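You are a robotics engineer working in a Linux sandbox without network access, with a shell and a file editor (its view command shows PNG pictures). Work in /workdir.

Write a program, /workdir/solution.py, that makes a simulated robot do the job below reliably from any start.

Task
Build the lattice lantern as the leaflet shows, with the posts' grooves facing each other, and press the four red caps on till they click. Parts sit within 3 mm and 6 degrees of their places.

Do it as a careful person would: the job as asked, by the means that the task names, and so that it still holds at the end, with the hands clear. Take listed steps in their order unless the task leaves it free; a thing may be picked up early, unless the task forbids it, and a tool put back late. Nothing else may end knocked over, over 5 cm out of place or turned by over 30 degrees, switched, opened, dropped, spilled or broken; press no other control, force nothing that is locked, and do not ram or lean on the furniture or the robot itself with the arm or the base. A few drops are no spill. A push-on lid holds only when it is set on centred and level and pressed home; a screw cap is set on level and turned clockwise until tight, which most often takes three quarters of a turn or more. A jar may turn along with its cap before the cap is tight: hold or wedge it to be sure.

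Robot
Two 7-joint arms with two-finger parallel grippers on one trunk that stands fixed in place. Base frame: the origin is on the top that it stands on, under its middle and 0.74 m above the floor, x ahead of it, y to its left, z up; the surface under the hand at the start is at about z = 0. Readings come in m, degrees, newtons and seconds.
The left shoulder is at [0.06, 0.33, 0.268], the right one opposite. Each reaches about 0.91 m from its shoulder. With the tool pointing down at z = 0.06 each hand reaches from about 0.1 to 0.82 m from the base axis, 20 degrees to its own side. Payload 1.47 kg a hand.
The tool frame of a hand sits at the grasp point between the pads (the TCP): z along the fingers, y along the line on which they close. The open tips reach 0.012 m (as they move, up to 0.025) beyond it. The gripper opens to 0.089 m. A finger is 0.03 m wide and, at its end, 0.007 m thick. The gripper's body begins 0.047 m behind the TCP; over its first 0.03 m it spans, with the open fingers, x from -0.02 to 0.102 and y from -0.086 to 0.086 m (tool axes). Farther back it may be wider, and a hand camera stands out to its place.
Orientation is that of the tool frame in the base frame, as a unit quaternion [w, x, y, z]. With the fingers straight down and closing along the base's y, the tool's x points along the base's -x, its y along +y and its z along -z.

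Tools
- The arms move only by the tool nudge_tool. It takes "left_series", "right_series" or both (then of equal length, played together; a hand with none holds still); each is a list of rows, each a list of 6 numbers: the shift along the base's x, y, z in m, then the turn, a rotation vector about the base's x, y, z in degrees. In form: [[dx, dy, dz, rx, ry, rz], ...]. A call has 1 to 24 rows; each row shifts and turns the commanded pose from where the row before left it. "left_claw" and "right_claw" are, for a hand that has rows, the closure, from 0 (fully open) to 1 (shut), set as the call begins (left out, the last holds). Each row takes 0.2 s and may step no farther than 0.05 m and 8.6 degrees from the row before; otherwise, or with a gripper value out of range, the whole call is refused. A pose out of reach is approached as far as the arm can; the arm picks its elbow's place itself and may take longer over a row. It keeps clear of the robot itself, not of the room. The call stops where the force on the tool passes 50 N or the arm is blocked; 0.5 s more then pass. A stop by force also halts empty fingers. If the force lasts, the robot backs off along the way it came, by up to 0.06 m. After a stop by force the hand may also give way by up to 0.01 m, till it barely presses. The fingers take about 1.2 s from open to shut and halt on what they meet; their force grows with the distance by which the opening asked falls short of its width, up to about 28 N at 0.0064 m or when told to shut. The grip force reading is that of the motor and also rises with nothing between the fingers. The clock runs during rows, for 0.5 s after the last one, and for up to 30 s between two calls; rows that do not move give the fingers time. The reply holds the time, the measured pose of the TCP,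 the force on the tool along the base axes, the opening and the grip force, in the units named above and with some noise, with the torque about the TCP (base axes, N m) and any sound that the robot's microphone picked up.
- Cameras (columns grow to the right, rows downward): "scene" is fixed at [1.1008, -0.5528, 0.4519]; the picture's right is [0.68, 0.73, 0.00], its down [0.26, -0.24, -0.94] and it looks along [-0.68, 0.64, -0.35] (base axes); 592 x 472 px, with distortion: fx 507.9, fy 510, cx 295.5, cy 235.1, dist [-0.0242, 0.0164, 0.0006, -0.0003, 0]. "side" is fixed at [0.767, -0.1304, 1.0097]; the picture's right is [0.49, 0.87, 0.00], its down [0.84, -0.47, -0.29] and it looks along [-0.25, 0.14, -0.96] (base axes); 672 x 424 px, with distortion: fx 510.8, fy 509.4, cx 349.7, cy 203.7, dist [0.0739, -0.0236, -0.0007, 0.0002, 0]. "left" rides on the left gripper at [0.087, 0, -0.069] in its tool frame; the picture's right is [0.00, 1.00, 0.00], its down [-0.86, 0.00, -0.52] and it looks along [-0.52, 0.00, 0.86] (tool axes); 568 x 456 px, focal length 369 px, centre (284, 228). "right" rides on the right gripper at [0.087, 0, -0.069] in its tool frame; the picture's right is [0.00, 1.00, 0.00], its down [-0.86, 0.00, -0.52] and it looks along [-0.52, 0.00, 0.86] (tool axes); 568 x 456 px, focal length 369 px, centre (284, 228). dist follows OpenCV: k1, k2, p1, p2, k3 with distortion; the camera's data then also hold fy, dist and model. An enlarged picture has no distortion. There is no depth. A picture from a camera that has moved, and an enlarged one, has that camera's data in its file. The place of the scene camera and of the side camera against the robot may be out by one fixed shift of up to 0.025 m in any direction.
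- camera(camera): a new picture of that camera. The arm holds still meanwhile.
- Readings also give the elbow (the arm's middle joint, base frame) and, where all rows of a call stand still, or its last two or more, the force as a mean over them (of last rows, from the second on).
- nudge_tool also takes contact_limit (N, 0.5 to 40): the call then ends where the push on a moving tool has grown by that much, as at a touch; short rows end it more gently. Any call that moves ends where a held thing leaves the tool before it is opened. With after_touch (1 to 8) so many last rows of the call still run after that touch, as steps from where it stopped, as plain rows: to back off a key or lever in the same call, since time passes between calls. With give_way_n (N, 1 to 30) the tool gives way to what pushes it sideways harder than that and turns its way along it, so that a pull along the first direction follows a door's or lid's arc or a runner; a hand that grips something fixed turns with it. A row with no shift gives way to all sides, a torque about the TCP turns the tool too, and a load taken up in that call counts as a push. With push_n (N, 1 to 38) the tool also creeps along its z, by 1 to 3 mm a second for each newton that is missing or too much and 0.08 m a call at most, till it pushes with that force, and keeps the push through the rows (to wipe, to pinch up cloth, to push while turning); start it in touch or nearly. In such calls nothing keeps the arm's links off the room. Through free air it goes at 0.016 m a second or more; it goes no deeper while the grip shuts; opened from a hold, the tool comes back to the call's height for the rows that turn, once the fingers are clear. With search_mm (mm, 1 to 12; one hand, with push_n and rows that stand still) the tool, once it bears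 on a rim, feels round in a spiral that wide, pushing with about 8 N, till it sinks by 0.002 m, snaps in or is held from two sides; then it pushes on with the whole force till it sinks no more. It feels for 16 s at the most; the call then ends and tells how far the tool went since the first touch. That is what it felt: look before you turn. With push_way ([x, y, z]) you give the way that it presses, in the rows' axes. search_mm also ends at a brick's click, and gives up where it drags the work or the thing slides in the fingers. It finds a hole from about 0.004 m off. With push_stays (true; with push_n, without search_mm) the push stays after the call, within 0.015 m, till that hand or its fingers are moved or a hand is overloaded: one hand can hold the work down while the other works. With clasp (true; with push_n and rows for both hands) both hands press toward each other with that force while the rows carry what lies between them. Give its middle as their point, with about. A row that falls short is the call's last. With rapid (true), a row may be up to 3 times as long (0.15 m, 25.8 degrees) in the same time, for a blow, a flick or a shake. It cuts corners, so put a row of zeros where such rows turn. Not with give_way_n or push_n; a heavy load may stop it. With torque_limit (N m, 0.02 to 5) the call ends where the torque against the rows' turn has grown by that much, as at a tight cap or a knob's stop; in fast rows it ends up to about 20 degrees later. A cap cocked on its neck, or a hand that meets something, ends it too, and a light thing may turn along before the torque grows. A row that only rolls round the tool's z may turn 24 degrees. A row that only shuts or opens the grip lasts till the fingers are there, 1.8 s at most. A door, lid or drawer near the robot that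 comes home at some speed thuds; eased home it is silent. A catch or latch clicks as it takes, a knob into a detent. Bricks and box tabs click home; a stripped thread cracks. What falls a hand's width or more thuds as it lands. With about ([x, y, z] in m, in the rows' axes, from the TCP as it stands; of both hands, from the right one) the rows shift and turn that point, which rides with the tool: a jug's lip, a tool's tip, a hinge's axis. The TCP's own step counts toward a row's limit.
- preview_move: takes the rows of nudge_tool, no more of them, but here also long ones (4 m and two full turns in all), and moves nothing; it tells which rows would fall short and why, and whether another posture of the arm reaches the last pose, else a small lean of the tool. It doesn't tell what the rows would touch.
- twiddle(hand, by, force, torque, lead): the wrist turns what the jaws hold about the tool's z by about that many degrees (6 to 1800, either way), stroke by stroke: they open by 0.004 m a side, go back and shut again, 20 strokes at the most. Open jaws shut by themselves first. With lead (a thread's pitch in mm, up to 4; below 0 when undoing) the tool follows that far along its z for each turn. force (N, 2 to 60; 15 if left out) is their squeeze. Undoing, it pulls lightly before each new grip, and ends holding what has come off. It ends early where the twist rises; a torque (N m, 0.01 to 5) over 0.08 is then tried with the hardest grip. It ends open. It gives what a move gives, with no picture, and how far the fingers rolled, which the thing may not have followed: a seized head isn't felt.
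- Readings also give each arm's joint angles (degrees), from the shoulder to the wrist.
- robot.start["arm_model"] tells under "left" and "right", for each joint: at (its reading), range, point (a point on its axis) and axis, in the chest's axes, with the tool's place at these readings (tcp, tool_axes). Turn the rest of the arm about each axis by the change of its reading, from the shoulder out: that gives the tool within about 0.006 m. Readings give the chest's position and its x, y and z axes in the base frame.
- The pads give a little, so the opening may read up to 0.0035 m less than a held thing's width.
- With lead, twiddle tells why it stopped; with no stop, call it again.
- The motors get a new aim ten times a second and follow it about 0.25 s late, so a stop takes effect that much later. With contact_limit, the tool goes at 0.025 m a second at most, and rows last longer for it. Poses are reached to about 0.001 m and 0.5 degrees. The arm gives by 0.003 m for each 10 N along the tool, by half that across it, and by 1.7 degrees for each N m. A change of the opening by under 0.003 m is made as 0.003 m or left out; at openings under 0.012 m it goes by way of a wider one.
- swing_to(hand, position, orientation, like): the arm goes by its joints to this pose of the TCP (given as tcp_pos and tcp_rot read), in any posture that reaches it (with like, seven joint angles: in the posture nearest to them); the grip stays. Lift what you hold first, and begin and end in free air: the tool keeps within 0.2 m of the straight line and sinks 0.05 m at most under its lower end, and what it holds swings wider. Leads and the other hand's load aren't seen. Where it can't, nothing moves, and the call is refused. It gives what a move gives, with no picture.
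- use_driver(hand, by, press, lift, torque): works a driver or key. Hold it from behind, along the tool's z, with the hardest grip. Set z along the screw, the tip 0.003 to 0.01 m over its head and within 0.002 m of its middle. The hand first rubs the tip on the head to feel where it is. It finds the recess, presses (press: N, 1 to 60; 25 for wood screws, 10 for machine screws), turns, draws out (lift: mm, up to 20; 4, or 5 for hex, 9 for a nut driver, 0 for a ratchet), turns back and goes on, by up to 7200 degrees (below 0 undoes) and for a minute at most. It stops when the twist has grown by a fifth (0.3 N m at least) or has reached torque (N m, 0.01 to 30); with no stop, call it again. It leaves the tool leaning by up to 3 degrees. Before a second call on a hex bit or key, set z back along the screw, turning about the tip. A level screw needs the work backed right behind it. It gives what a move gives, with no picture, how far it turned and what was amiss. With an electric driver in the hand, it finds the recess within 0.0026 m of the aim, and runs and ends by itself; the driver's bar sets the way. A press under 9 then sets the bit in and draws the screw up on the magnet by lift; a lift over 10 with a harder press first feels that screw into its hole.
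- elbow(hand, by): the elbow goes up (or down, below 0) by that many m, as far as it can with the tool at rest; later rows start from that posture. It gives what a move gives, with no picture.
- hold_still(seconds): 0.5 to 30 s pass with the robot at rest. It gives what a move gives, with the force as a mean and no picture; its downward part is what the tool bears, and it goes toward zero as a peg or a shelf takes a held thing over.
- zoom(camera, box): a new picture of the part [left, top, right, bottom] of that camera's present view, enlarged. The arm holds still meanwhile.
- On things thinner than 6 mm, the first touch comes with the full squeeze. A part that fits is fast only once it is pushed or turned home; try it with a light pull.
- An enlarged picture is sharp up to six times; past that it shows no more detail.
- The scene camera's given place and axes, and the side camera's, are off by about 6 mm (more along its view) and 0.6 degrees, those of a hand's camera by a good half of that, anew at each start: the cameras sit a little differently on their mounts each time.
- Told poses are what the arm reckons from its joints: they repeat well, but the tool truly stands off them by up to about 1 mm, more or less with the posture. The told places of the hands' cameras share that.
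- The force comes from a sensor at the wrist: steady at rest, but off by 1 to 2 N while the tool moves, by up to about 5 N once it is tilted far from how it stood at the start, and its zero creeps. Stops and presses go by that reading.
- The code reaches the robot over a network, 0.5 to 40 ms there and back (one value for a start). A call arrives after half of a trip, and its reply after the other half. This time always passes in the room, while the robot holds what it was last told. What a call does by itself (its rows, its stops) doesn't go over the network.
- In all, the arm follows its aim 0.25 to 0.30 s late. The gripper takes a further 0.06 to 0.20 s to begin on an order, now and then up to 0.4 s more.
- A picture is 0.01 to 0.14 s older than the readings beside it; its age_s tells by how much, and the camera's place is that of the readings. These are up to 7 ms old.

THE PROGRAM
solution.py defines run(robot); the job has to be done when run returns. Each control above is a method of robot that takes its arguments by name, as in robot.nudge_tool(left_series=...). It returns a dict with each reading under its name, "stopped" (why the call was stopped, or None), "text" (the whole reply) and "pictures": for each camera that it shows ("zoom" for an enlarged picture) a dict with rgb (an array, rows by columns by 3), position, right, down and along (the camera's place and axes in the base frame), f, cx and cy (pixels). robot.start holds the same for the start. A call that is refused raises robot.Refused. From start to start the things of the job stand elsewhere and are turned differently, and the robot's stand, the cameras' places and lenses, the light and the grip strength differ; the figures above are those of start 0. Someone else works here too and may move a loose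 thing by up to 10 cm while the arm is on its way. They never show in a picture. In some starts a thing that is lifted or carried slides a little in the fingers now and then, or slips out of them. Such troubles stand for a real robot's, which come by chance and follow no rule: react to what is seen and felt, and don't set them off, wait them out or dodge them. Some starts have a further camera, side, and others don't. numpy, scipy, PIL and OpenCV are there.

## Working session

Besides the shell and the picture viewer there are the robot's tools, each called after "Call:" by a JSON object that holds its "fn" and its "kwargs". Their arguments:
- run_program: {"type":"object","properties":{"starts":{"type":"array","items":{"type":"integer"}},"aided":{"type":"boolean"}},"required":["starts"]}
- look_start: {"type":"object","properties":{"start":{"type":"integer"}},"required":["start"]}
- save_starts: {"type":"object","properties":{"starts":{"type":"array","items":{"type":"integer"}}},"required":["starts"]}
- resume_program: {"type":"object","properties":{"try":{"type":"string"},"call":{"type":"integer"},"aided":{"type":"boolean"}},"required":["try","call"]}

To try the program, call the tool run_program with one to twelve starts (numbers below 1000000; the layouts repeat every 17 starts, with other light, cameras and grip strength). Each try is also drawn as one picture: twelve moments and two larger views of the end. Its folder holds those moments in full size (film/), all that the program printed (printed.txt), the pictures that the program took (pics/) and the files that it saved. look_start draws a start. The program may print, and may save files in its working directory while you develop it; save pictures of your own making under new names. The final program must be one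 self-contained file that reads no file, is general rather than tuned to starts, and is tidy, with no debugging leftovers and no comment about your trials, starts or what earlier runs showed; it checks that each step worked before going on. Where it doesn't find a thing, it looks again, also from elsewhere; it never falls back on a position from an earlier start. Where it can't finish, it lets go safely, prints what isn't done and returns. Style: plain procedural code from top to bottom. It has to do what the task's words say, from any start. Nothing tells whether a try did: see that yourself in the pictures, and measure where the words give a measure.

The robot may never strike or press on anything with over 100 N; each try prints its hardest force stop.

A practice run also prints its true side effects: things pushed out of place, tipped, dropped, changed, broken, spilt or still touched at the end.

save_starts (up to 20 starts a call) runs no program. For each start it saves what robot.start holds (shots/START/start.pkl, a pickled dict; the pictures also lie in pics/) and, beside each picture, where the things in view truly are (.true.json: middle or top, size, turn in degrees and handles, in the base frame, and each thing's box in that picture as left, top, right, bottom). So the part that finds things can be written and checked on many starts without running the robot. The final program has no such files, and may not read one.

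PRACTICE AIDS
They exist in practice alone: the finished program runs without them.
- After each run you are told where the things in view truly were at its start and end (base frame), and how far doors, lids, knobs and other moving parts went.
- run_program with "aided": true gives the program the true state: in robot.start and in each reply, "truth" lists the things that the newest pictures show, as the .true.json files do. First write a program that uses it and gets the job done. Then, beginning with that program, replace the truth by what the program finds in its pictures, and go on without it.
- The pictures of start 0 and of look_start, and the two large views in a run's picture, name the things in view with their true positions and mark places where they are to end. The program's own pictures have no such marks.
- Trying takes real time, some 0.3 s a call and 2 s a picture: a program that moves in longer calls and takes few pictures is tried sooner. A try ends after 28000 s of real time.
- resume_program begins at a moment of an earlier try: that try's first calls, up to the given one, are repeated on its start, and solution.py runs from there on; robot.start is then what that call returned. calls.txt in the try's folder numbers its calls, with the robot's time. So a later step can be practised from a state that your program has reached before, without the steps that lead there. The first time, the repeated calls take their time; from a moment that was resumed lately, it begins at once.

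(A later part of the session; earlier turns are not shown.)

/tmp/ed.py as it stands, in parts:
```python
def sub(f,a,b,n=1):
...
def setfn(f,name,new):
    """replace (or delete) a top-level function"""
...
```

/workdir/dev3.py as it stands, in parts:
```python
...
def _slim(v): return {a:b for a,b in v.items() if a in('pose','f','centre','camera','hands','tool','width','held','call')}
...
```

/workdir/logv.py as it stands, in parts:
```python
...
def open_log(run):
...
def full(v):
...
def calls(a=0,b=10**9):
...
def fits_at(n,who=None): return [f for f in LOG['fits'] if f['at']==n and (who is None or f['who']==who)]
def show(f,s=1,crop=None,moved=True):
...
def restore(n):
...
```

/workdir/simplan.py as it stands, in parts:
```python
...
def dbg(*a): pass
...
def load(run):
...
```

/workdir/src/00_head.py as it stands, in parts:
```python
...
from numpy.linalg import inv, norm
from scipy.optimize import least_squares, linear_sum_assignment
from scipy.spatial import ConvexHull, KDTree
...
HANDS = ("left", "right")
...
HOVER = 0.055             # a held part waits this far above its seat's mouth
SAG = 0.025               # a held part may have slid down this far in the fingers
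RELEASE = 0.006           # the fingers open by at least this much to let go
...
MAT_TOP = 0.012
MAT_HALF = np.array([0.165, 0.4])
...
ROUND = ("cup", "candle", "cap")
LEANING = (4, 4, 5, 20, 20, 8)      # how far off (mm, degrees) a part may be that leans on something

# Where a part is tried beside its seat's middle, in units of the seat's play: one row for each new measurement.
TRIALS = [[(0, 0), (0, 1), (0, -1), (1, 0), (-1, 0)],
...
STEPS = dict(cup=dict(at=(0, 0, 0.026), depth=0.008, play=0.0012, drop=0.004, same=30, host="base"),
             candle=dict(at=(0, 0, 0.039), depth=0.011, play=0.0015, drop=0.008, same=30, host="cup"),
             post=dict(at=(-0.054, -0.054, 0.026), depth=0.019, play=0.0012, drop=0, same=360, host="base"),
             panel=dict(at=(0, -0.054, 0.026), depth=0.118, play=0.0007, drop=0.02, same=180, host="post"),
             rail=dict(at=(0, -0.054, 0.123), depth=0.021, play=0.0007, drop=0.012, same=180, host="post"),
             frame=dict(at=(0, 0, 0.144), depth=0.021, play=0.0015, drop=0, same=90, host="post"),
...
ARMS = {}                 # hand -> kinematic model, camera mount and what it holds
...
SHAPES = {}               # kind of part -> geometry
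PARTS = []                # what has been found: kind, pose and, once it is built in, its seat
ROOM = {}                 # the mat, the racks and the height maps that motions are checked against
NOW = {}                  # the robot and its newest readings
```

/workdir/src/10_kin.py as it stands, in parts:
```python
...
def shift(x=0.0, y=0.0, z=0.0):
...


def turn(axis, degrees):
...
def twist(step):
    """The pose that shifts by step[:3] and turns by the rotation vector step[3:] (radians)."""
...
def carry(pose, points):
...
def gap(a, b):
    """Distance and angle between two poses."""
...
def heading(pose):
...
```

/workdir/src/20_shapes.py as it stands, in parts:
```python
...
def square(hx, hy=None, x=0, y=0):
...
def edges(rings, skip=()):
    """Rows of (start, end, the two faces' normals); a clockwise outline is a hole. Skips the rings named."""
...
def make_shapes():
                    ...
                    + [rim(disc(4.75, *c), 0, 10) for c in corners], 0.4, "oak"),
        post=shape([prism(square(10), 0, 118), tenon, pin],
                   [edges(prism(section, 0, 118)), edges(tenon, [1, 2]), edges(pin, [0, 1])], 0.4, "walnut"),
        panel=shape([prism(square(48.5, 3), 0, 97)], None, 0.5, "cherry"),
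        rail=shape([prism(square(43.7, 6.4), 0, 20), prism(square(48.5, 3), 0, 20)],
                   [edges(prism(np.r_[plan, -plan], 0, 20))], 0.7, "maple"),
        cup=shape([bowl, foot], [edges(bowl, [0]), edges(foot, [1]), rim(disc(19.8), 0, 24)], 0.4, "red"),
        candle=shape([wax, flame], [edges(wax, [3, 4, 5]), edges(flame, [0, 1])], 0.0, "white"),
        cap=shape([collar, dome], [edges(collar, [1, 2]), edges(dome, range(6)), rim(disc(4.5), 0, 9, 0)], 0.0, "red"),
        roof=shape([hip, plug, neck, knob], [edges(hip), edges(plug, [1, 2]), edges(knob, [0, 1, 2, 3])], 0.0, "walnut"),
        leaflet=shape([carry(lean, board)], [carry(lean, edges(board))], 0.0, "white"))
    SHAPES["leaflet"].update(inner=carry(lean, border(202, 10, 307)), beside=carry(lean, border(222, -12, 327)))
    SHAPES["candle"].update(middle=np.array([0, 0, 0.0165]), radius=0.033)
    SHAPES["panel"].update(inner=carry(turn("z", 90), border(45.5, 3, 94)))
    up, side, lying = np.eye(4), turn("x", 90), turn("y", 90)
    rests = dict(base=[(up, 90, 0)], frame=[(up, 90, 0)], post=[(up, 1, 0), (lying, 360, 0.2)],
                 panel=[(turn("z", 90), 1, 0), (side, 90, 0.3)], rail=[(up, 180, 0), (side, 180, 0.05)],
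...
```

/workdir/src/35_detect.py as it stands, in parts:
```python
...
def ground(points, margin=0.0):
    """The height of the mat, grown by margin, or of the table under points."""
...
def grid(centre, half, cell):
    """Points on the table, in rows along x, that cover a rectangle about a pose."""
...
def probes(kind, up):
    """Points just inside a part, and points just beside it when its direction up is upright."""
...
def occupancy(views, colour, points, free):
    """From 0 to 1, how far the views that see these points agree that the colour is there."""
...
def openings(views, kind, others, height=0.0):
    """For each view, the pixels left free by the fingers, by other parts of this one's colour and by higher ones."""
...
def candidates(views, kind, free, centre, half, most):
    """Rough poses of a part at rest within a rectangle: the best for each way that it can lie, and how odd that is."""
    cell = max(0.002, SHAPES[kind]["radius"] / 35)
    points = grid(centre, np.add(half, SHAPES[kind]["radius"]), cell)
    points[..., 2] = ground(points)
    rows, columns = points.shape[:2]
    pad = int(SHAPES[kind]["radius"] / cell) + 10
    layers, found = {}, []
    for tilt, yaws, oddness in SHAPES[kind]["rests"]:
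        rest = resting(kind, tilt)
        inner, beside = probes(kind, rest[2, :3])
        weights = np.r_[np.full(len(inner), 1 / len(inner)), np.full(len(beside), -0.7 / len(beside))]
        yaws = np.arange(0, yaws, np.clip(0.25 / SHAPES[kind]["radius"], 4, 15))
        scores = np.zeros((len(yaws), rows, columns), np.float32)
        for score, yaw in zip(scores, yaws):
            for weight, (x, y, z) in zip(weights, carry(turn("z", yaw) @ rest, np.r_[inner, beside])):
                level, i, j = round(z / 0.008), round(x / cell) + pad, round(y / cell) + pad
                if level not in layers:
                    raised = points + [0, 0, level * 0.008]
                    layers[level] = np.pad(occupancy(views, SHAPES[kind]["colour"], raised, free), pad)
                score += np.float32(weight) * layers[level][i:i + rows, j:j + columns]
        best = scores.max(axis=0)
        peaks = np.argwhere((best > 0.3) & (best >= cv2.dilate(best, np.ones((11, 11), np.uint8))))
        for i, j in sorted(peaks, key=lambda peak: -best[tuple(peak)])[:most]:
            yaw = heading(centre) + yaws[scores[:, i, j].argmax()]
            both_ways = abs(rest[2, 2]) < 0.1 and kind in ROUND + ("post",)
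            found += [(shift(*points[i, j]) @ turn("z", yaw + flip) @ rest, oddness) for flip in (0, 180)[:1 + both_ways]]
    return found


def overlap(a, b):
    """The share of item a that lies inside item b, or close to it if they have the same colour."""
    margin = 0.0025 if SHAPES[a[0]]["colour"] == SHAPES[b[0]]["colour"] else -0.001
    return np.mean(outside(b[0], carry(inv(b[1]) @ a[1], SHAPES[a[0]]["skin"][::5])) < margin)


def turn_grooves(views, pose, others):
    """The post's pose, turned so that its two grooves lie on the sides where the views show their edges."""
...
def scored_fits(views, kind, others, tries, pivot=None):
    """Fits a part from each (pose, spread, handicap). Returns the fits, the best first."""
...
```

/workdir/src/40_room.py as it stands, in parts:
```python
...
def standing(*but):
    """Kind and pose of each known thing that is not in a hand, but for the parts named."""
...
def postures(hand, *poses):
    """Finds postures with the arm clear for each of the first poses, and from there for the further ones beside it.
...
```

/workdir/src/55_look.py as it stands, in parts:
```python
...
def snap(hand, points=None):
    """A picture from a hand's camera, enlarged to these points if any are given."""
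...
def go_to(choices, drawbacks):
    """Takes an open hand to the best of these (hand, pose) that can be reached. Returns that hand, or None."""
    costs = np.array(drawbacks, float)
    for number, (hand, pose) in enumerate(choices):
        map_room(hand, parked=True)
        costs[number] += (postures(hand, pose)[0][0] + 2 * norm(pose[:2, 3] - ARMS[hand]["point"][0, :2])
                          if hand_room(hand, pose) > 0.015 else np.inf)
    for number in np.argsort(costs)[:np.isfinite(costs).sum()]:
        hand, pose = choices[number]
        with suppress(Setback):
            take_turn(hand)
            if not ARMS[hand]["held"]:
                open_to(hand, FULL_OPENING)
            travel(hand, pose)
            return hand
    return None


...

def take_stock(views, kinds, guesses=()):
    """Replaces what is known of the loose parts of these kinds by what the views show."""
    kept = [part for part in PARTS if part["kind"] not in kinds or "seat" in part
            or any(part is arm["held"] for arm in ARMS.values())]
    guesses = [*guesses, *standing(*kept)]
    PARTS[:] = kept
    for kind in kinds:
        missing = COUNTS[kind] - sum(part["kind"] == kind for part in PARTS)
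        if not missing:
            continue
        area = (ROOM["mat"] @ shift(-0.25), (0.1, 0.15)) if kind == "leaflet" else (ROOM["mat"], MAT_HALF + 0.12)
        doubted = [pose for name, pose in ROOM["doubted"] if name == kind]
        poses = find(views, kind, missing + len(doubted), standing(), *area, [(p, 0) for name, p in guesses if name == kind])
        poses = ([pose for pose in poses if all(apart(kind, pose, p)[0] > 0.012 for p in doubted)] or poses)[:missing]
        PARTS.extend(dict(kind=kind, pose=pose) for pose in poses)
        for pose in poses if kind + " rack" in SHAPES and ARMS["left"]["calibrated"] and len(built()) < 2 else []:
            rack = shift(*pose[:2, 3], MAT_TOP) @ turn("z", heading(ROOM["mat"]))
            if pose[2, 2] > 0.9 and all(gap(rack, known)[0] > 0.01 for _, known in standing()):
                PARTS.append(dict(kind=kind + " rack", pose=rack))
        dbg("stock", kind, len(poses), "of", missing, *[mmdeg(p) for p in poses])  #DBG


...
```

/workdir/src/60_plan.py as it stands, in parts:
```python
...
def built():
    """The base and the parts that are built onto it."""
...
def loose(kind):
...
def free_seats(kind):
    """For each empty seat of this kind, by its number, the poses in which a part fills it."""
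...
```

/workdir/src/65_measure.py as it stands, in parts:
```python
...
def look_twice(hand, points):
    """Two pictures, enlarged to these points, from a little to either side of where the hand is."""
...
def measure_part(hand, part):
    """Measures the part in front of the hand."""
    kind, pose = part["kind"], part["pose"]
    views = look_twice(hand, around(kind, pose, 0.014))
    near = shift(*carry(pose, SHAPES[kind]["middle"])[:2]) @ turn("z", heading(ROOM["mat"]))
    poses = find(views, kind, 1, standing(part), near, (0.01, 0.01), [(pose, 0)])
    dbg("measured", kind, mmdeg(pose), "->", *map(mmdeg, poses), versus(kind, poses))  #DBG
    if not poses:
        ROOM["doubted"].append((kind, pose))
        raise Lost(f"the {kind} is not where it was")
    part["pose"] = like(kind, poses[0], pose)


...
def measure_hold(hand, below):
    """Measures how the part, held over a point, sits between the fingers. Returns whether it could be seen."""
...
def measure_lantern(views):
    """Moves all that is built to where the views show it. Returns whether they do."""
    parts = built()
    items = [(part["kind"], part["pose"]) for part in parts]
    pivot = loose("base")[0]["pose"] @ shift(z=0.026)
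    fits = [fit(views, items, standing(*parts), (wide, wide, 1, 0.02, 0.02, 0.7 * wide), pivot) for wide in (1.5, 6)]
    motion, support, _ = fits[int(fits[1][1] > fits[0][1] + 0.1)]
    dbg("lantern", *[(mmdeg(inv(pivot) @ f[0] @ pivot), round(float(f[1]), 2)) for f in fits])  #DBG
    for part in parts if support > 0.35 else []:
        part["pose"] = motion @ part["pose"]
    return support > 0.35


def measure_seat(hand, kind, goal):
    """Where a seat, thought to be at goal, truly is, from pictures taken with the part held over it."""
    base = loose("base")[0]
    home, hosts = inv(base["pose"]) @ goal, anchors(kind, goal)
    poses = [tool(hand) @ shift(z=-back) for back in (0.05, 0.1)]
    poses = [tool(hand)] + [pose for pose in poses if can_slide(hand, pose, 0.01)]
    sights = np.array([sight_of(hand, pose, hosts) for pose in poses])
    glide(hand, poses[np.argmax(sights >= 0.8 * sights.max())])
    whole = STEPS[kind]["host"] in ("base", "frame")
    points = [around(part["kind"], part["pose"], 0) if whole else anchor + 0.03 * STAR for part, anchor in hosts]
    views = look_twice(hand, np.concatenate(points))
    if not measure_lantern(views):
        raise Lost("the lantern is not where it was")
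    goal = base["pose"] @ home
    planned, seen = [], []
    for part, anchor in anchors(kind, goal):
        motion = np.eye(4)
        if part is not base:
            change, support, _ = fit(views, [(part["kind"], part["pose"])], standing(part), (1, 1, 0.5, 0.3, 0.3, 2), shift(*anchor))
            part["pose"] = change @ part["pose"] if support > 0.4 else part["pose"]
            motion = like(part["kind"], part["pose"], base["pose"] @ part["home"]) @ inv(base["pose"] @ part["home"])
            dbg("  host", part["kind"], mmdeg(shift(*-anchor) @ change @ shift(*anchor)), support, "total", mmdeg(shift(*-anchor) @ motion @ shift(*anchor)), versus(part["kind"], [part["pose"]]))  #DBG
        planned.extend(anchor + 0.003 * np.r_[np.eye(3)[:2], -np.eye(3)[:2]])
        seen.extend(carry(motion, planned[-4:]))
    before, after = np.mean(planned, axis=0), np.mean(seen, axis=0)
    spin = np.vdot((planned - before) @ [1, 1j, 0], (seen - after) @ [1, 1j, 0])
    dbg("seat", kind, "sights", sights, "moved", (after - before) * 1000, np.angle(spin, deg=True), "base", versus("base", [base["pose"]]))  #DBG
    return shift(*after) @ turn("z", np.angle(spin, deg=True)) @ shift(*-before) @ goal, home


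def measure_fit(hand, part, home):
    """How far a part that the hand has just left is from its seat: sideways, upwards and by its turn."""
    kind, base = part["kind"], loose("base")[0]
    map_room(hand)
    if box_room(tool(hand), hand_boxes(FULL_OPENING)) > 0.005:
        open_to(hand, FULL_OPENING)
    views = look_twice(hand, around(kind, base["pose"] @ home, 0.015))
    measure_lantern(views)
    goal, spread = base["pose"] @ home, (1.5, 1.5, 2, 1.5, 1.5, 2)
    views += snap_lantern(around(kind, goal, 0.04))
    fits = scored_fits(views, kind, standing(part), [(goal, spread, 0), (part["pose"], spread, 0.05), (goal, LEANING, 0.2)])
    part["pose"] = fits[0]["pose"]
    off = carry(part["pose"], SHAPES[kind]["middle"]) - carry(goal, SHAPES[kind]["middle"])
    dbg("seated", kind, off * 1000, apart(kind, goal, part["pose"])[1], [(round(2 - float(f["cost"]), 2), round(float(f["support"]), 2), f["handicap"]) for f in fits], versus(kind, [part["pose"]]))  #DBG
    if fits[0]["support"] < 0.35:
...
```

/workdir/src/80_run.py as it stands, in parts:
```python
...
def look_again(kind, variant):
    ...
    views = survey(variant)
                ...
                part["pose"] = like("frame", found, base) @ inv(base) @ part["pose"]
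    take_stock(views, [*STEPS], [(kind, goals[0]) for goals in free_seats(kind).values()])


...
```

View /workdir/v/a.png

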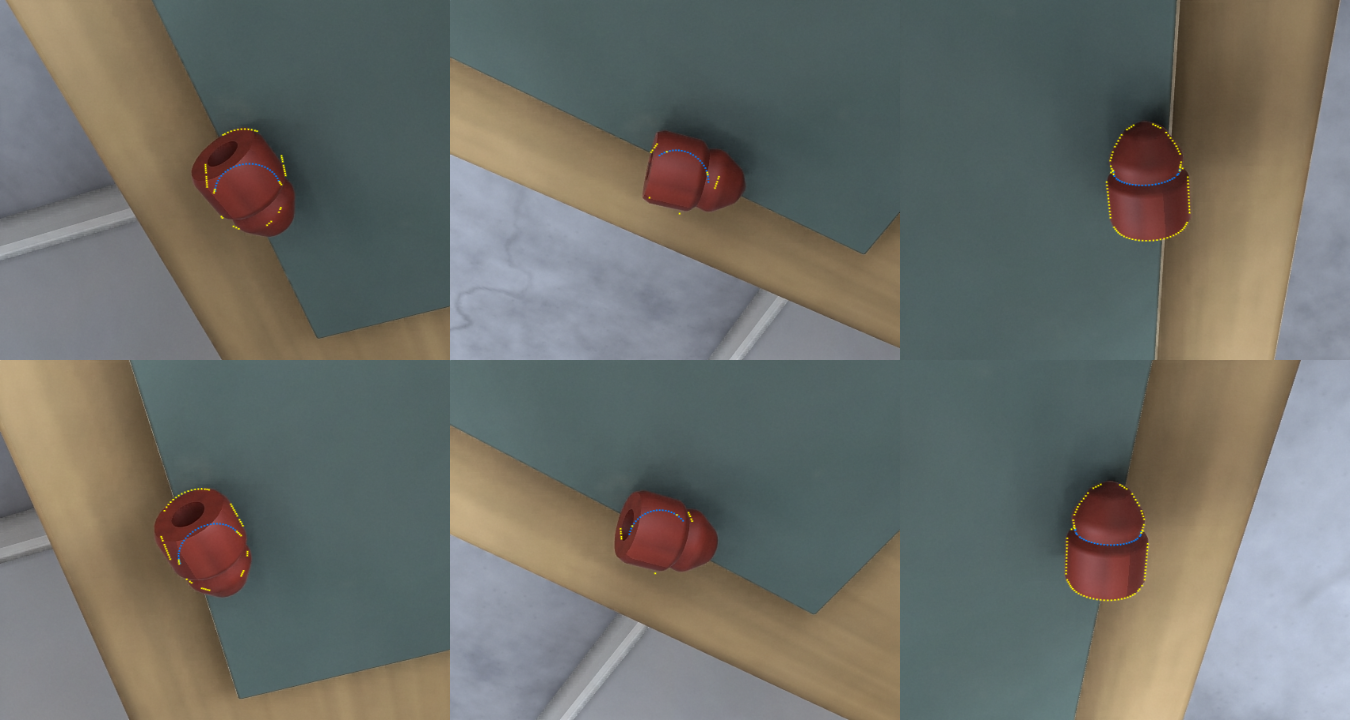

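```bash
cd /workdir && cat > /tmp/a.py <<'E'
exec(open('/workdir/logv.py').read())
open_log('021_start50')
ims=[]
for n in (1077,1094,1152):
    fs=fits_at(n); f=max(fs,key=lambda f:f['result'][1]); ims+=show(f)
ims=[cv2.resize(i,(450,360)) for i in ims]
cv2.imwrite('v/a.png',np.vstack([np.hstack(ims[0::2]),np.hstack(ims[1::2])]))
calls(1083,1085); calls(1140,1146)
E
python /tmp/a.py; for r in runs/020* runs/021*; do echo $r $(grep -h "SETBACK.*\(slid\|left the\)" $r/dbg.txt | sed 's/SETBACK the//; s/has //; s/ in the fingers//; s/ the fingers//' | tr '\n' ';'); done
```

```text
1083 nudge l 9 rows sum [7.2, -0.3, -39.6, 0.0, -0.1, -0.0] contact_limit=5 -> [467.1, 111.2, 196.3] F[0.4, -1.0, -1.5] M[0.17, 0.02, 0.02] w66.0 
1084 nudge l 3 rows sum [1.2, -0.2, -4.5, 0.0, -0.2, -0.0] contact_limit=5 -> [468.4, 111.0, 195.1] F[0.5, -1.4, -0.2] M[0.24, 0.05, 0.03] w66.0 ose now lies on the row's line, as far along as the tool got
1085 nudge l 8 rows sum [-17.8, 0.2, 84.9, -0.5, 0.3, 0.1] -> [449.7, 111.5, 279.6] F[0.5, -1.1, -1.3] M[0.19, 0.06, 0.03] w66.0 
1140 nudge l 9 rows sum [-2.1, 0.3, -41.0, -0.1, -0.0, 0.1] contact_limit=5 -> [473.0, 220.3, 195.0] F[0.3, -1.1, -1.0] M[0.18, 0.05, -0.03] w66.0 
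1141 nudge l 3 rows sum [-0.7, 0.3, -3.4, -0.1, -0.0, 0.1] contact_limit=5 -> [473.0, 220.7, 193.3] F[0.2, -1.3, 0.8] M[0.14, 0.07, -0.03] w66.0 
1142 nudge l 1 rows sum [0.0, 0.0, 0.0, 0.0, 0.0, 0.0] left_claw=1.0 -> [473.8, 221.0, 197.3] F[0.9, -0.4, 7.0] M[0.01, 0.15, -0.06] w42.0 
1143 nudge l 8 rows sum [0.0, 0.0, 90.8, 0.0, 0.0, 0.0] -> [471.7, 221.3, 283.1] F[0.4, -1.4, -2.6] M[0.29, 0.1, -0.04] w42.0 
1144 nudge l 2 rows sum [0.0, 0.0, 0.0, 0.0, 0.0, 0.0] -> [471.9, 221.2, 283.2] F[0.4, -1.2, -2.6] M[0.27, 0.1, -0.03] w42.0 
1145 nudge l 3 rows sum [3.9, -3.0, -25.5, -0.0, 11.4, -0.2] contact_limit=6 -> [476.6, 218.2, 257.6] F[0.3, -0.9, -2.7] M[0.24, 0.09, -0.06] w42.0 
1146 nudge l 1 rows sum [0.0, 0.0, 0.0, 0.0, 0.0, 0.0] contact_limit=6 -> [476.4, 217.9, 257.5] F[0.2, -1.2, -2.5] M[0.26, 0.09, -0.07] w42.0 
runs/020_start34
runs/020_start35 [366 476s] post slid;[429 548s] panel slid;
runs/020_start39
runs/020_start40
runs/020_start42
runs/020_start44 [369 496s] post slid;
runs/020_start47 [1228 1640s] roof left;
runs/020_start49
runs/021_start36
runs/021_start37 [1044 1356s] cap slid;
runs/021_start38 [359 480s] post left;[816 1061s] post left;
runs/021_start41
runs/021_start43
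runs/021_start45 [1194 1705s] cap slid;
runs/021_start46 [1659 2389s] roof slid;
runs/021_start48
runs/021_start50 [862 1157s] rail left;[974 1290s] frame left;
runs/021_start57 [355 482s] post slid;
runs/021_start59 [501 670s] panel slid;[569 758s] panel slid;
runs/021_start64
```

View /workdir/v/a.png

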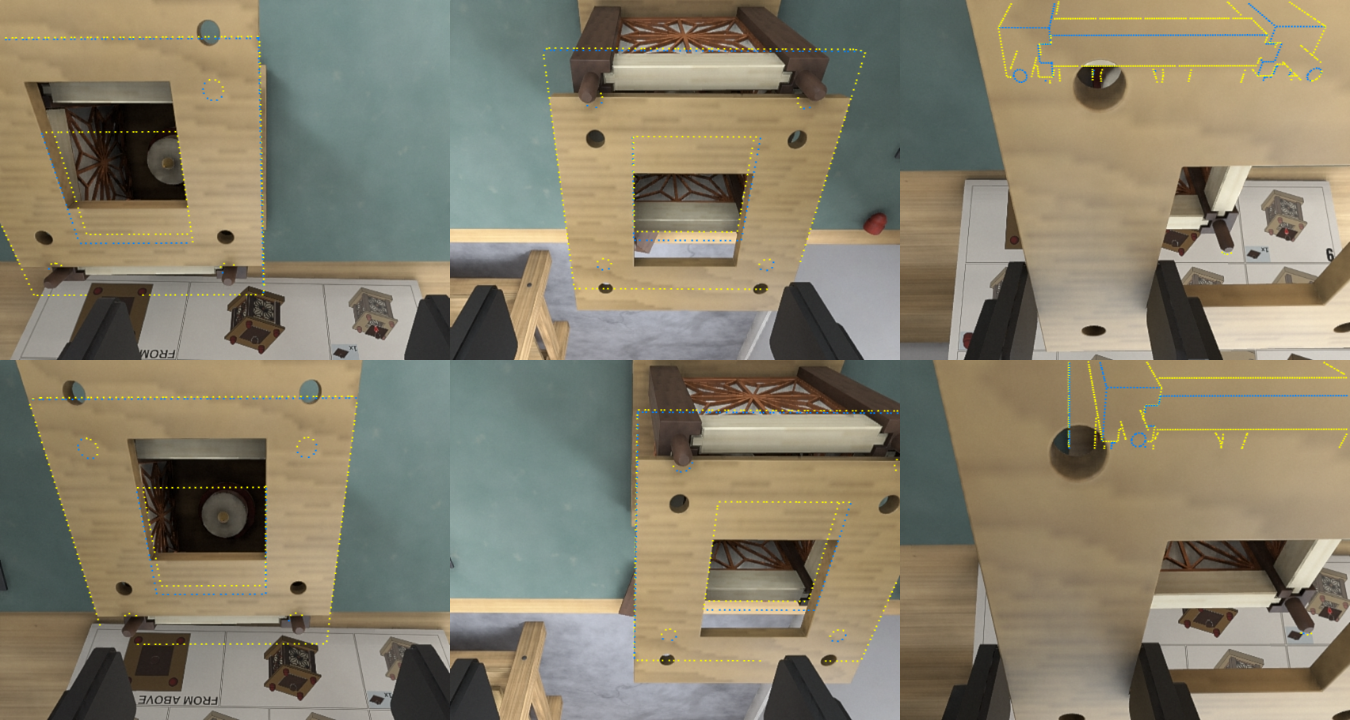

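```bash
cd /workdir && cp -r src /tmp/src_021 && python - <<'E'
import json,glob
f=sorted(glob.glob('shots/1/pics/*scene*.true.json'))[0]
d=json.load(open(f)); d=d if isinstance(d,list) else d.get('things',d)
seen=set()
for t in d:
    if t['name'] not in seen: seen.add(t['name']); print({k:v for k,v in t.items() if k!='box'})
E
grep -v "checkpoint\|scores\|scene\|last look" runs/021_start38/dbg.txt | awk '/^\[35[0-9] /{f=1} f' | cut -c1-200 | head -30
cat > /tmp/lay.py <<'E'
exec(open('/workdir/logv.py').read())
T=[]
for r in sorted(glob.glob('/workdir/runs/02[01]_start*'),key=lambda r:int(r.split('start')[1])%17)[:20]:
    open_log(r); restore(min(LOG['snaps'])); im=np.full((270,330,3),255,np.uint8)
    def px(p): return np.int32(np.c_[165-(p[:,1]-0.05)*330, 262-p[:,0]*330])
    cv2.polylines(im,[px(carry(ROOM['mat'],square(*MAT_HALF)@np.eye(2,3)))],True,(0,160,0))
    for p in PARTS:
        c={'panel':(0,0,255),'base':(255,0,0),'rail':(0,160,200),'cap':(200,0,200)}.get(p['kind'],(90,90,90))
        cv2.polylines(im,[cv2.convexHull(px(carry(p['pose'],SHAPES[p['kind']]['corners'])))],True,c)
    for h in HANDS: cv2.circle(im,tuple(px(ARMS[h]['point'][:1])[0].tolist()),12,(0,0,0))
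    n=int(r.split('start')[1]); cv2.putText(im,'%d/%d'%(n,n%17),(4,16),0,0.5,(0,0,0)); T.append(im)
cv2.imwrite('v/a.png',np.vstack([np.hstack(T[i:i+5]) for i in range(0,20,5)]))
E
python /tmp/lay.py
```

```text
{'name': 'oak lantern base', 'centre': [0.425, 0.02, 0.029], 'size': [0.152, 0.152, 0.034], 'yaw': 90.0, 'tilt': 0, 'foot_top_z': [0.012, 0.046]}
{'name': 'red candle cup', 'centre': [0.623, -0.314, 0.024], 'size': [0.051, 0.051, 0.024], 'yaw': -145.0, 'tilt': 0, 'foot_top_z': [0.012, 0.036]}
{'name': 'battery candle', 'centre': [0.579, 0.143, 0.037], 'size': [0.038, 0.038, 0.049], 'yaw': -99.0, 'tilt': 0, 'foot_top_z': [0.012, 0.061]}
{'name': 'grooved walnut post', 'centre': [0.546, -0.305, 0.096], 'size': [0.02, 0.02, 0.158], 'yaw': 90.0, 'tilt': 0, 'foot_top_z': [0.017, 0.175]}
{'name': 'lattice panel', 'centre': [0.492, 0.325, 0.064], 'size': [0.097, 0.006, 0.097], 'yaw': 90.0, 'tilt': 0, 'foot_top_z': [0.016, 0.113]}
{'name': 'maple rail', 'centre': [0.32, 0.162, 0.022], 'size': [0.097, 0.013, 0.02], 'yaw': -137.0, 'tilt': 0, 'foot_top_z': [0.012, 0.032]}
{'name': 'oak top frame', 'centre': [0.41, -0.163, 0.017], 'size': [0.152, 0.152, 0.01], 'yaw': 90.0, 'tilt': 0, 'foot_top_z': [0.012, 0.022]}
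[354 471s] gripped 0.0199 off [-0.4  0.1 -0.3 -0.   0.   0. ] [0.1, 0.0, 0.3]
[356 476s] DELIVER post seat 2 rise 0.0 q [ 44.  21.   0.  92.   0.  67. -47.]
[358 478s] STOPPED swing_to stopped (right hand): the held thing left the tool; the commanded pose is now the measured one
[358 478s] SOUND heard thud
[358 478s] SETBACK the arm was stopped on its way
[359 480s] SETBACK the post has left the fingers
[386 508s] lantern ('(0.6 0.1 -0.3|0.00 -0.00 -0.13)', 0.93) ('(0.6 0.1 -0.3|0.00 -0.00 -0.13)', 0.93)
[386 508s]    grooves [-3. 10. 22. 21.]
[386 508s] stock post 1 of 1 (524.7 -126.3 21.0|-63.39 -73.54 -64.73)
[386 508s] stock panel 4 of 4 (490.5 320.7 16.3|0.10 -0.41 89.92) (440.6 321.6 15.7|1.20 0.14 90.03) (390.8 324.4 15.8|3.28 -0.23 89.30) (345.3 320.8 15.8|0.75 0.24 90.01)
[386 508s] stock rail 4 of 4 (394.1 180.4 11.8|0.41 1.14 90.27) (337.5 213.5 12.9|2.03 0.42 53.09) (442.4 180.4 11.9|-0.41 -0.16 90.23) (633.4 219.4 4.1|59.11 60.13 75.06)
[386 508s] stock frame 1 of 1 (407.7 -167.5 11.3|0.11 -0.22 89.90)
[386 508s] stock cap 4 of 4 (577.5 373.6 19.0|34.93 75.13 -61.37) (548.6 162.2 22.8|51.05 81.70 -45.87) (545.4 328.8 22.8|111.62 26.90 -113.01) (534.0 84.3 22.9|36.50 87.22 -27.46)
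[386 508s] stock roof 1 of 1 (616.2 -51.6 12.4|0.21 -0.13 12.76)
[393 536s]    grooves [ 24. -16.   0.   5.]
[393 536s] measured post (524.7 -126.3 21.0|-63.39 -73.54 -64.73) -> (524.5 -127.1 22.3|8.27 -123.46 -123.49) 
[393 536s] DRAG right (519.0 -85.6 49.7|-149.72 -9.81 2.63) [ -0.3 -60.    0. ] [ 17.7 -60.1   0. ] 21.2179
[397 560s] touched [  -0.3    2.9   -5.6 -321.3 -115.5 -124.4]
[398 563s] leg [  -1.5   60.7   -5.6 -583.1   37.8 -319.1] [0.1, 2.8, 5.2]
[399 564s] leg [ -18.    62.6   -5.4 -424.4 -233.1 -152. ] [-4.0, -0.2, 7.7]
[409 577s]    grooves [-24.  25.  30.   0.]
[409 577s] measured post (542.2 -187.2 22.3|8.27 -123.46 -123.49) -> (540.2 -184.7 22.0|-63.51 -72.61 -63.19) 
[409 577s] FETCH post right seat None cost 30.7828 hold (92.0 -0.0 17.0|127.28 -0.00 -127.28) open 0.044
[416 583s]    grooves [ 25.  -0.   0. -23.]
[416 583s] measured post (540.2 -184.7 22.0|-63.51 -72.61 -63.19) -> (540.1 -184.2 21.4|-63.29 -72.73 -63.44) 
[424 594s] gripped 0.0199 off [ 0.1 -1.  -0.1 -0.1  0.1 -0.1] [0.1, -0.1, 0.3]
[426 596s] LAY DOWN (540.1 -184.2 21.4|-63.29 -72.73 -63.44) 0.0
[430 598s] hold post ('(-0.4 0.2 0.7|0.58 0.17 -0.31)', 1.82, 0.93) ('(-0.5 0.2 0.7|1.06 0.15 -0.29)', 1.71, 0.94) (-0.1 -0.0 0.0|0.23 -0.02 0.00) 0.9381 
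[434 608s] FETCH post right seat None cost 30.7828 hold (92.0 -0.0 17.0|127.28 -0.00 -127.28) open 0.044
[442 614s]    grooves [ 25.   6.   0. -17.]
```

View /workdir/v/a.png

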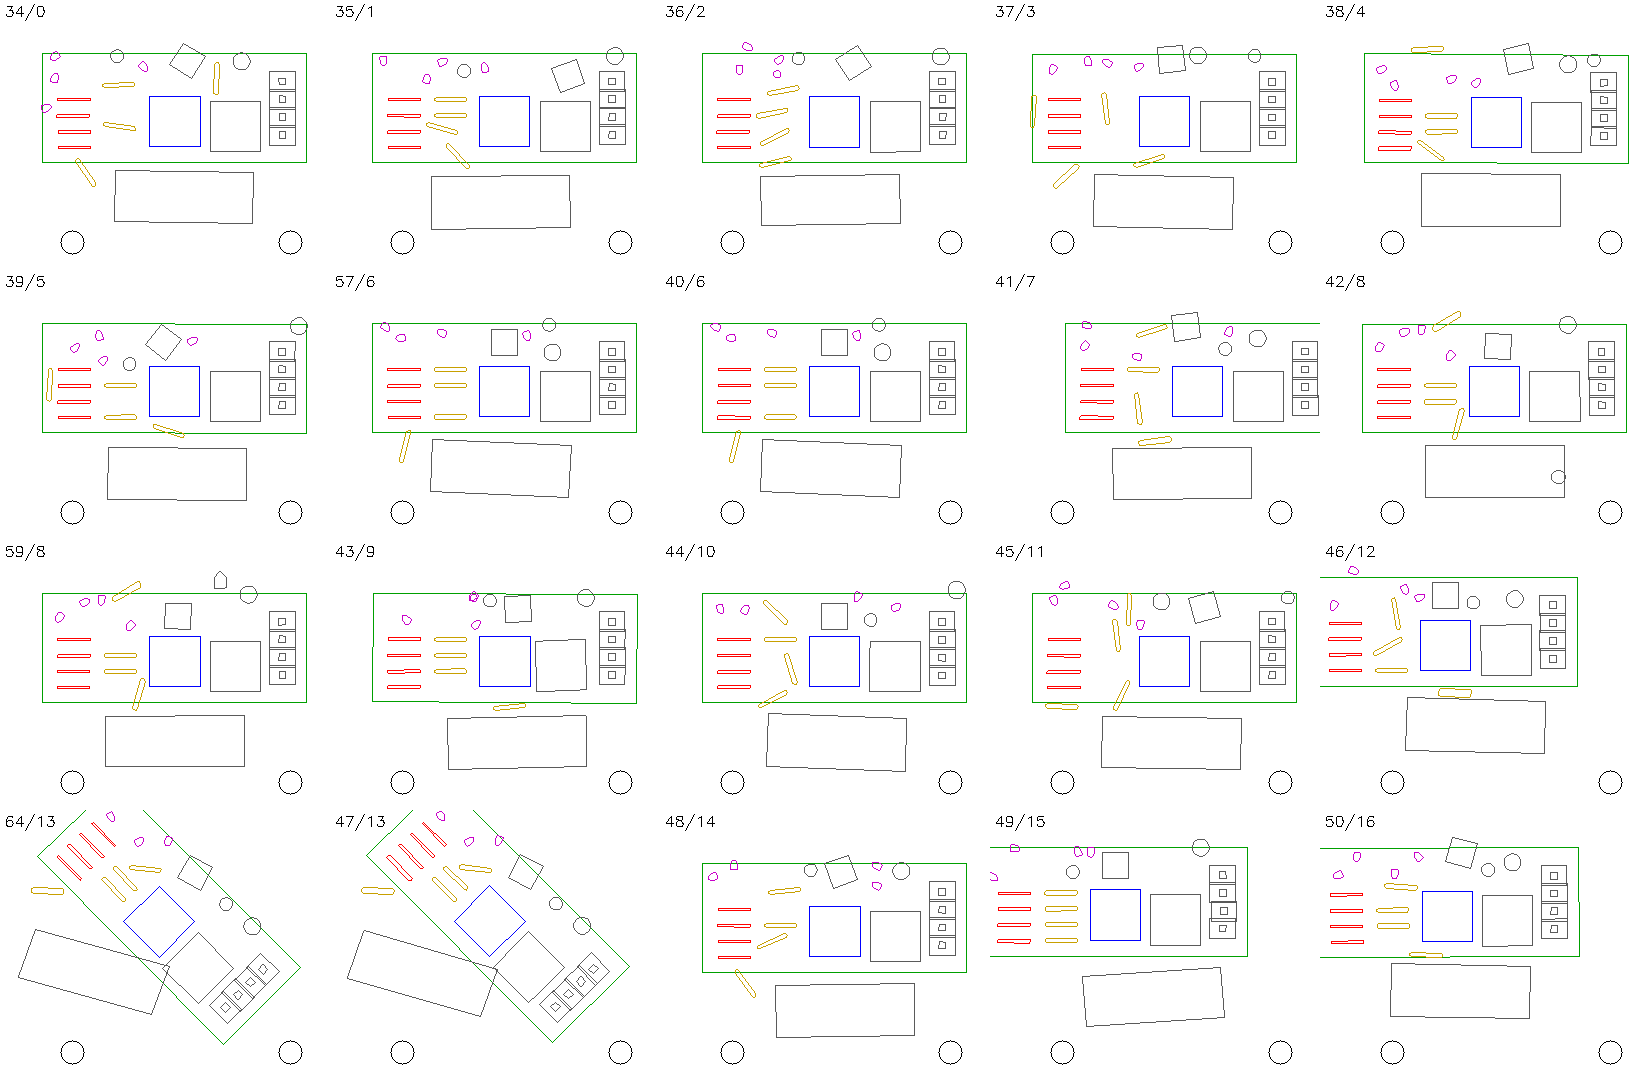

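```bash
cd /workdir && python - <<'E'
import glob,re,collections,numpy as np
S=collections.defaultdict(list)
for f in glob.glob('runs/02[01]_*/dbg.txt'):
    L=open(f).read().split('\n')
    for i,l in enumerate(L):
        m=re.search(r'scores (\w+) (\[.*\])',l)
        if m:
            sc=max([a for a,b in eval(m.group(2))],default=0)
            nxt=' '.join(L[i+1:i+7]); ok='gripped' in nxt.split('FETCH')[0] and 'SETBACK' not in nxt.split('checkpoint')[0]
            if ok: S[m.group(1)].append(sc)
for k,v in S.items(): print(k,len(v),np.sort(v)[:6],np.median(v))
E
cat > /tmp/b.py <<'E'
exec(open('/workdir/simplan.py').read())
import collections
S=collections.defaultdict(list)
for r in sorted(glob.glob('/workdir/runs/02[01]_start*'))[::2]:
    open_log(r); V=[full(v) for v in LOG['survey']]; restore(min(LOG['snaps']))
    for p in PARTS:
        if p['kind'] in STEPS:
            f=scored_fits(V,p['kind'],standing(p),[(p['pose'],(1,1,1,1,1,1),0)])[0]; S[p['kind']].append(round(2-float(f['cost']),2))
for k,v in S.items(): print(k,len(v),np.sort(v)[:8],np.median(v))
E
python /tmp/b.py
```

```text
cup 20 [1.87 1.87 1.89 1.92 1.92 1.94] 1.955
candle 22 [1.36 1.4  1.64 1.64 1.67 1.68] 1.76
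post 100 [1.74 1.76 1.77 1.79 1.8  1.81] 1.86
panel 76 [1.5  1.52 1.54 1.54 1.55 1.55] 1.625
rail 80 [1.66 1.7  1.71 1.72 1.72 1.72] 1.83
frame 22 [0.84 0.86 0.9  1.68 1.69 1.73] 1.8050000000000002
cap 90 [1.68 1.7  1.71 1.72 1.72 1.74] 1.85
roof 18 [1.62 1.81 1.82 1.82 1.83 1.84] 1.855
frame 10 [1.69 1.72 1.73 1.77 1.8  1.81 1.82 1.82] 1.8050000000000002
post 40 [1.68 1.72 1.72 1.72 1.72 1.73 1.74 1.74] 1.77
panel 40 [1.22 1.25 1.25 1.25 1.29 1.29 1.3  1.31] 1.51
roof 10 [1.75 1.77 1.78 1.8  1.83 1.83 1.83 1.85] 1.83
cup 10 [1.72 1.79 1.8  1.81 1.81 1.82 1.82 1.85] 1.815
rail 40 [1.57 1.58 1.59 1.59 1.6  1.61 1.62 1.66] 1.775
candle 10 [1.23 1.66 1.7  1.71 1.72 1.74 1.75 1.79] 1.73
cap 40 [0.94 0.96 1.43 1.45 1.51 1.62 1.63 1.63] 1.7
```

```bash
cd /workdir && cat > /tmp/e.py <<'E'
exec(open('/tmp/ed.py').read())
# --- perception
sub('00_head.py','from scipy.optimize','from scipy.ndimage import maximum_filter, uniform_filter\nfrom scipy.optimize')
sub('00_head.py','LEANING = (4, 4, 5, 20, 20, 8)      # how far off (mm, degrees) a part may be that leans on something\n',
 'LEANING = (4, 4, 5, 20, 20, 8)      # how far off (mm, degrees) a part may be that leans on something\nSURE, LIKELY = 0.7, 1.2             # the costs up to which a fit to the pictures is trusted, and believed\n')
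sub('35_detect.py','points[..., 2] = ground(points)\n','points[..., 2] = ground(points, 0.006)\n')
sub('35_detect.py','def overlap(a, b):','''def spots_of(views, kind, free, centre, half, heights, most):
    """The places, within a rectangle and between two heights, where most of the part's colour is gathered."""
    cell = max(0.004, SHAPES[kind]["radius"] / 12)
    points = grid(centre, half, cell)[:, :, None] + np.arange(*heights, cell)[:, None] * [0, 0, 1]
    filled = np.float32(occupancy(views, SHAPES[kind]["colour"], points, free) > 0.6)
    size = int(1.4 * SHAPES[kind]["radius"] / cell) + 1
    score = uniform_filter(filled, (size, size, 3), mode="constant") - uniform_filter(filled, (2 * size, 2 * size, 3), mode="constant")
    peaks = (score > 0.02) & (score >= maximum_filter(score, size))
    return points[peaks][np.argsort(-score[peaks])[:most]]


def tumbled(views, kind, others, centre, half, heights, most):
    """Rough poses of a part that may lie at any slant on other things, within a rectangle and between two heights."""
    form, rng, found = SHAPES[kind], np.random.default_rng(0), []
    high = [(name, pose) for name, pose in others if carry(pose, SHAPES[name]["middle"])[2] > heights[0] - 0.04]
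    free = openings(views, kind, high, heights[0])
    for spot, (tilt, _, _) in product(spots_of(views, kind, free, centre, half, heights, most), form["rests"]):
        inner, beside = probes(kind, tilt[2, :3])
        points = (np.r_[inner, beside] - form["middle"]) @ tilt[:3, :3].T
        weights = np.r_[np.full(len(inner), 1 / len(inner)), np.full(len(beside), -0.5 / len(beside))]
        places, turns = spot[None], Rotation.from_euler("z", np.arange(0, 360, 10)[:, None], degrees=True)
        for scale in 0.72 ** np.arange(10):
            places = places[rng.integers(len(places), size=500) * 0 + np.arange(500) % len(places)] + rng.normal(size=(500, 3)) * scale * form["radius"] / 4
            turns = Rotation.from_rotvec(rng.normal(size=(500, 3)) * scale * 0.4) * turns[np.arange(500) % len(turns)]
            score = occupancy(views, form["colour"], places[:, None] + points @ turns.inv().as_matrix(), free) @ weights
            best = np.argsort(-score)[:12]
            places, turns = places[best], turns[best]
        pose = twist(np.r_[places[0], turns[0].as_rotvec()])
        found += [pose @ turn("z", flip) @ tilt @ shift(*-form["middle"]) for flip in (0, 180)[:1 + (kind in ROUND + ("post",))]]
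    return found


def overlap(a, b):''')
sub('35_detect.py','places[rng.integers(len(places), size=500) * 0 + np.arange(500) % len(places)]','places[np.arange(500) % len(places)]')
setfn('35_detect.py','find','''
def distinct(kind, fitted, others, limit):
    """The poses of the fits up to this cost, the best first, but for those that lie inside another thing."""
    poses, rivals = [], [item for item in others if item[0] not in (kind + " rack", STEPS.get(kind, {}).get("host"))]
    for entry in sorted(fitted, key=cost_of):
        item = (kind, entry["pose"])
        if entry["cost"] < limit and all(overlap(item, rival) < 0.2 for rival in rivals + [(kind, p) for p in poses]):
            poses.append(entry["pose"])
    return poses


def find(views, kind, count, others, centre, half, guesses=(), levels=()):
    """The poses of up to count parts of this kind that the views show within a rectangle, besides the others.

    If too few of them stand or lie plainly, they are also looked for at a slant, within each pair of heights in levels.
    """
    starts = [*guesses, *candidates(views, kind, openings(views, kind, others), centre, half, 2 * count + 2)]
    fitted = scored_fits(views, kind, others, [(pose, SHAPES[kind]["doubt"], oddness) for pose, oddness in starts])
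    if kind in STEPS:
        poor = [entry for entry in fitted[:2 * count + 1] if 0.4 < entry["cost"] < 1.5]
        fitted += scored_fits(views, kind, others, [(entry["pose"], LEANING, entry["handicap"] + 0.1) for entry in poor])
    for heights in levels:
        sure = [(kind, pose) for pose in distinct(kind, fitted, others, SURE)]
        if len(sure) < count:
            for pose in tumbled(views, kind, others + sure, centre, half, heights, count - len(sure) + 2):
                fitted += scored_fits(views, kind, others, [(pose, spread, 0.1) for spread in (SHAPES[kind]["doubt"], LEANING)])
    dbg('   scores', kind, [(round(2 - float(f["cost"]), 2), round(f["handicap"], 2)) for f in sorted(fitted, key=cost_of)[:count + 3]])  #DBG
    poses = distinct(kind, fitted, others, LIKELY)[:count]
    return [turn_grooves(views, pose, others) if kind == "post" else pose for pose in poses]
''')
sub('55_look.py','def take_stock(views, kinds, guesses=()):','def take_stock(views, kinds, guesses=(), levels=()):')
sub('55_look.py','''        poses = find(views, kind, missing + len(doubted), standing(), *area, [(p, 0) for name, p in guesses if name == kind])
''','''        poses = find(views, kind, missing + len(doubted), standing(), *area,
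                     [(pose, 0) for name, pose in guesses if name == kind], levels)
''')
sub('80_run.py','take_stock(views, [*STEPS], [(kind, goals[0]) for goals in free_seats(kind).values()])',
 'NOW.setdefault("dbg surveys", {})[NOW["calls"]] = (kind, [_slim(v) for v in views], _copy.deepcopy(PARTS))  #DBG\n    take_stock(views, [*STEPS], [(kind, goals[0]) for goals in free_seats(kind).values()], ((0, 0.1), (0.1, 0.22)))')
sub('65_measure.py','''    near = shift(*carry(pose, SHAPES[kind]["middle"])[:2]) @ turn("z", heading(ROOM["mat"]))
    poses = find(views, kind, 1, standing(part), near, (0.01, 0.01), [(pose, 0)])
''','''    x, y, z = carry(pose, SHAPES[kind]["middle"])
    near = shift(x, y) @ turn("z", heading(ROOM["mat"]))
    poses = find(views, kind, 1, standing(part), near, (0.012, 0.012), [(pose, 0)], [(z - 0.008, z + 0.008)])
''')
sub('20_shapes.py','[edges(collar, [1, 2]), edges(dome, range(6)),','[edges(collar, [2]), edges(dome, [0, 5]),')
sub('55_look.py','''        costs[number] += (postures(hand, pose)[0][0] + 2 * norm(pose[:2, 3] - ARMS[hand]["point"][0, :2])
''','''        costs[number] += 3 * bool(ARMS[hand]["held"])
        costs[number] += (postures(hand, pose)[0][0] + 2 * norm(pose[:2, 3] - ARMS[hand]["point"][0, :2])
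''')
# --- lantern height, third view
sub('65_measure.py','''    parts = built()
    items = [(part["kind"], part["pose"]) for part in parts]
    pivot = loose("base")[0]["pose"] @ shift(z=0.026)
''','''    parts, base = built(), loose("base")[0]["pose"]
    level = shift(z=MAT_TOP - base[2, 3])
    items, pivot = [(part["kind"], level @ part["pose"]) for part in parts], level @ base @ shift(z=0.026)
''')
sub('65_measure.py','        part["pose"] = motion @ part["pose"]\n    return support > 0.35','        part["pose"] = motion @ level @ part["pose"]\n    return support > 0.35')
sub('65_measure.py','''    views = look_twice(hand, np.concatenate(points))
    if not measure_lantern(views):
''','''    views = [snap(hand, np.concatenate(points)), *look_twice(hand, np.concatenate(points))]
    if not measure_lantern(views):
        measure_hold(hand, goal[:3, 3])
''')
sub('65_measure.py','''    part["pose"] = fits[0]["pose"]
''','''    part["pose"] = turn_grooves(views, fits[0]["pose"], standing(part)) if kind == "post" else fits[0]["pose"]
''')
E
python /tmp/e.py
cat > /tmp/b.py <<'E'
exec(open('/workdir/logv.py').read())
# groove check on the views of measure_fit; cap shape on close views
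import collections
G=[];
def dbg(*a):
    if 'grooves' in a[0]: G.append(a[1])
bad=0
for r in sorted(glob.glob('/workdir/runs/02[01]_start*')):
    open_log(r); seen=set(); out=[]
    for i,f in enumerate(LOG['fits']):
        if f['who']=='scored_fits' and f['items'][0][0]=='post' and tuple(f['spread'])==(1.5,1.5,2,1.5,1.5,2) and f['at'] not in seen:
            seen.add(f['at']); V=[full(v) for v in f['views']]; p=f['result'][0]@f['items'][0][1]
            q=turn_grooves(V,p,f['others']); s=G[-1]+np.roll(G[-1],-1); out.append((int(gap(p,q)[1]+.5),int(s[0]-s[1:].max())))
    print(r[-11:],out)
E
python /tmp/b.py
```

```text
020_start34 [(0, 36), (0, 42), (0, 27), (0, 43)]
020_start35 [(0, 35), (0, 39), (0, 37), (0, 37)]
020_start39 [(0, 39), (0, 39), (0, 43), (0, 33)]
020_start40 [(0, 43), (0, 48), (0, 29), (0, 44)]
020_start42 [(0, 49), (0, 44), (0, 35), (0, 30)]
020_start44 [(0, 41), (0, 43), (0, 21), (0, 42)]
020_start47 [(0, 43), (0, 33), (0, 38), (0, 32)]
020_start49 [(0, 42), (0, 36), (0, 47), (0, 40)]
021_start36 [(0, 40), (0, 35), (0, 26), (0, 34)]
021_start37 [(0, 46), (0, 45), (0, 36), (0, 46)]
021_start38 [(0, 37), (0, 42), (0, 40)]
021_start41 [(0, 39), (0, 38), (0, 36), (0, 24)]
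021_start43 [(0, 39), (0, 39), (0, 43), (0, 37)]
021_start45 [(0, 31), (0, 39), (0, 21), (0, 34)]
021_start46 [(0, 37), (0, 40), (0, 35), (0, 34)]
021_start48 [(0, 28), (0, 28), (0, 43), (0, 46)]
021_start50 [(0, 43), (0, 48), (0, 43), (0, 44)]
021_start57 [(0, 47), (0, 44), (0, 25), (0, 44)]
021_start59 [(0, 41), (0, 39), (0, 45), (0, 40)]
021_start64 [(0, 33), (0, 42), (0, 36), (0, 31)]
```

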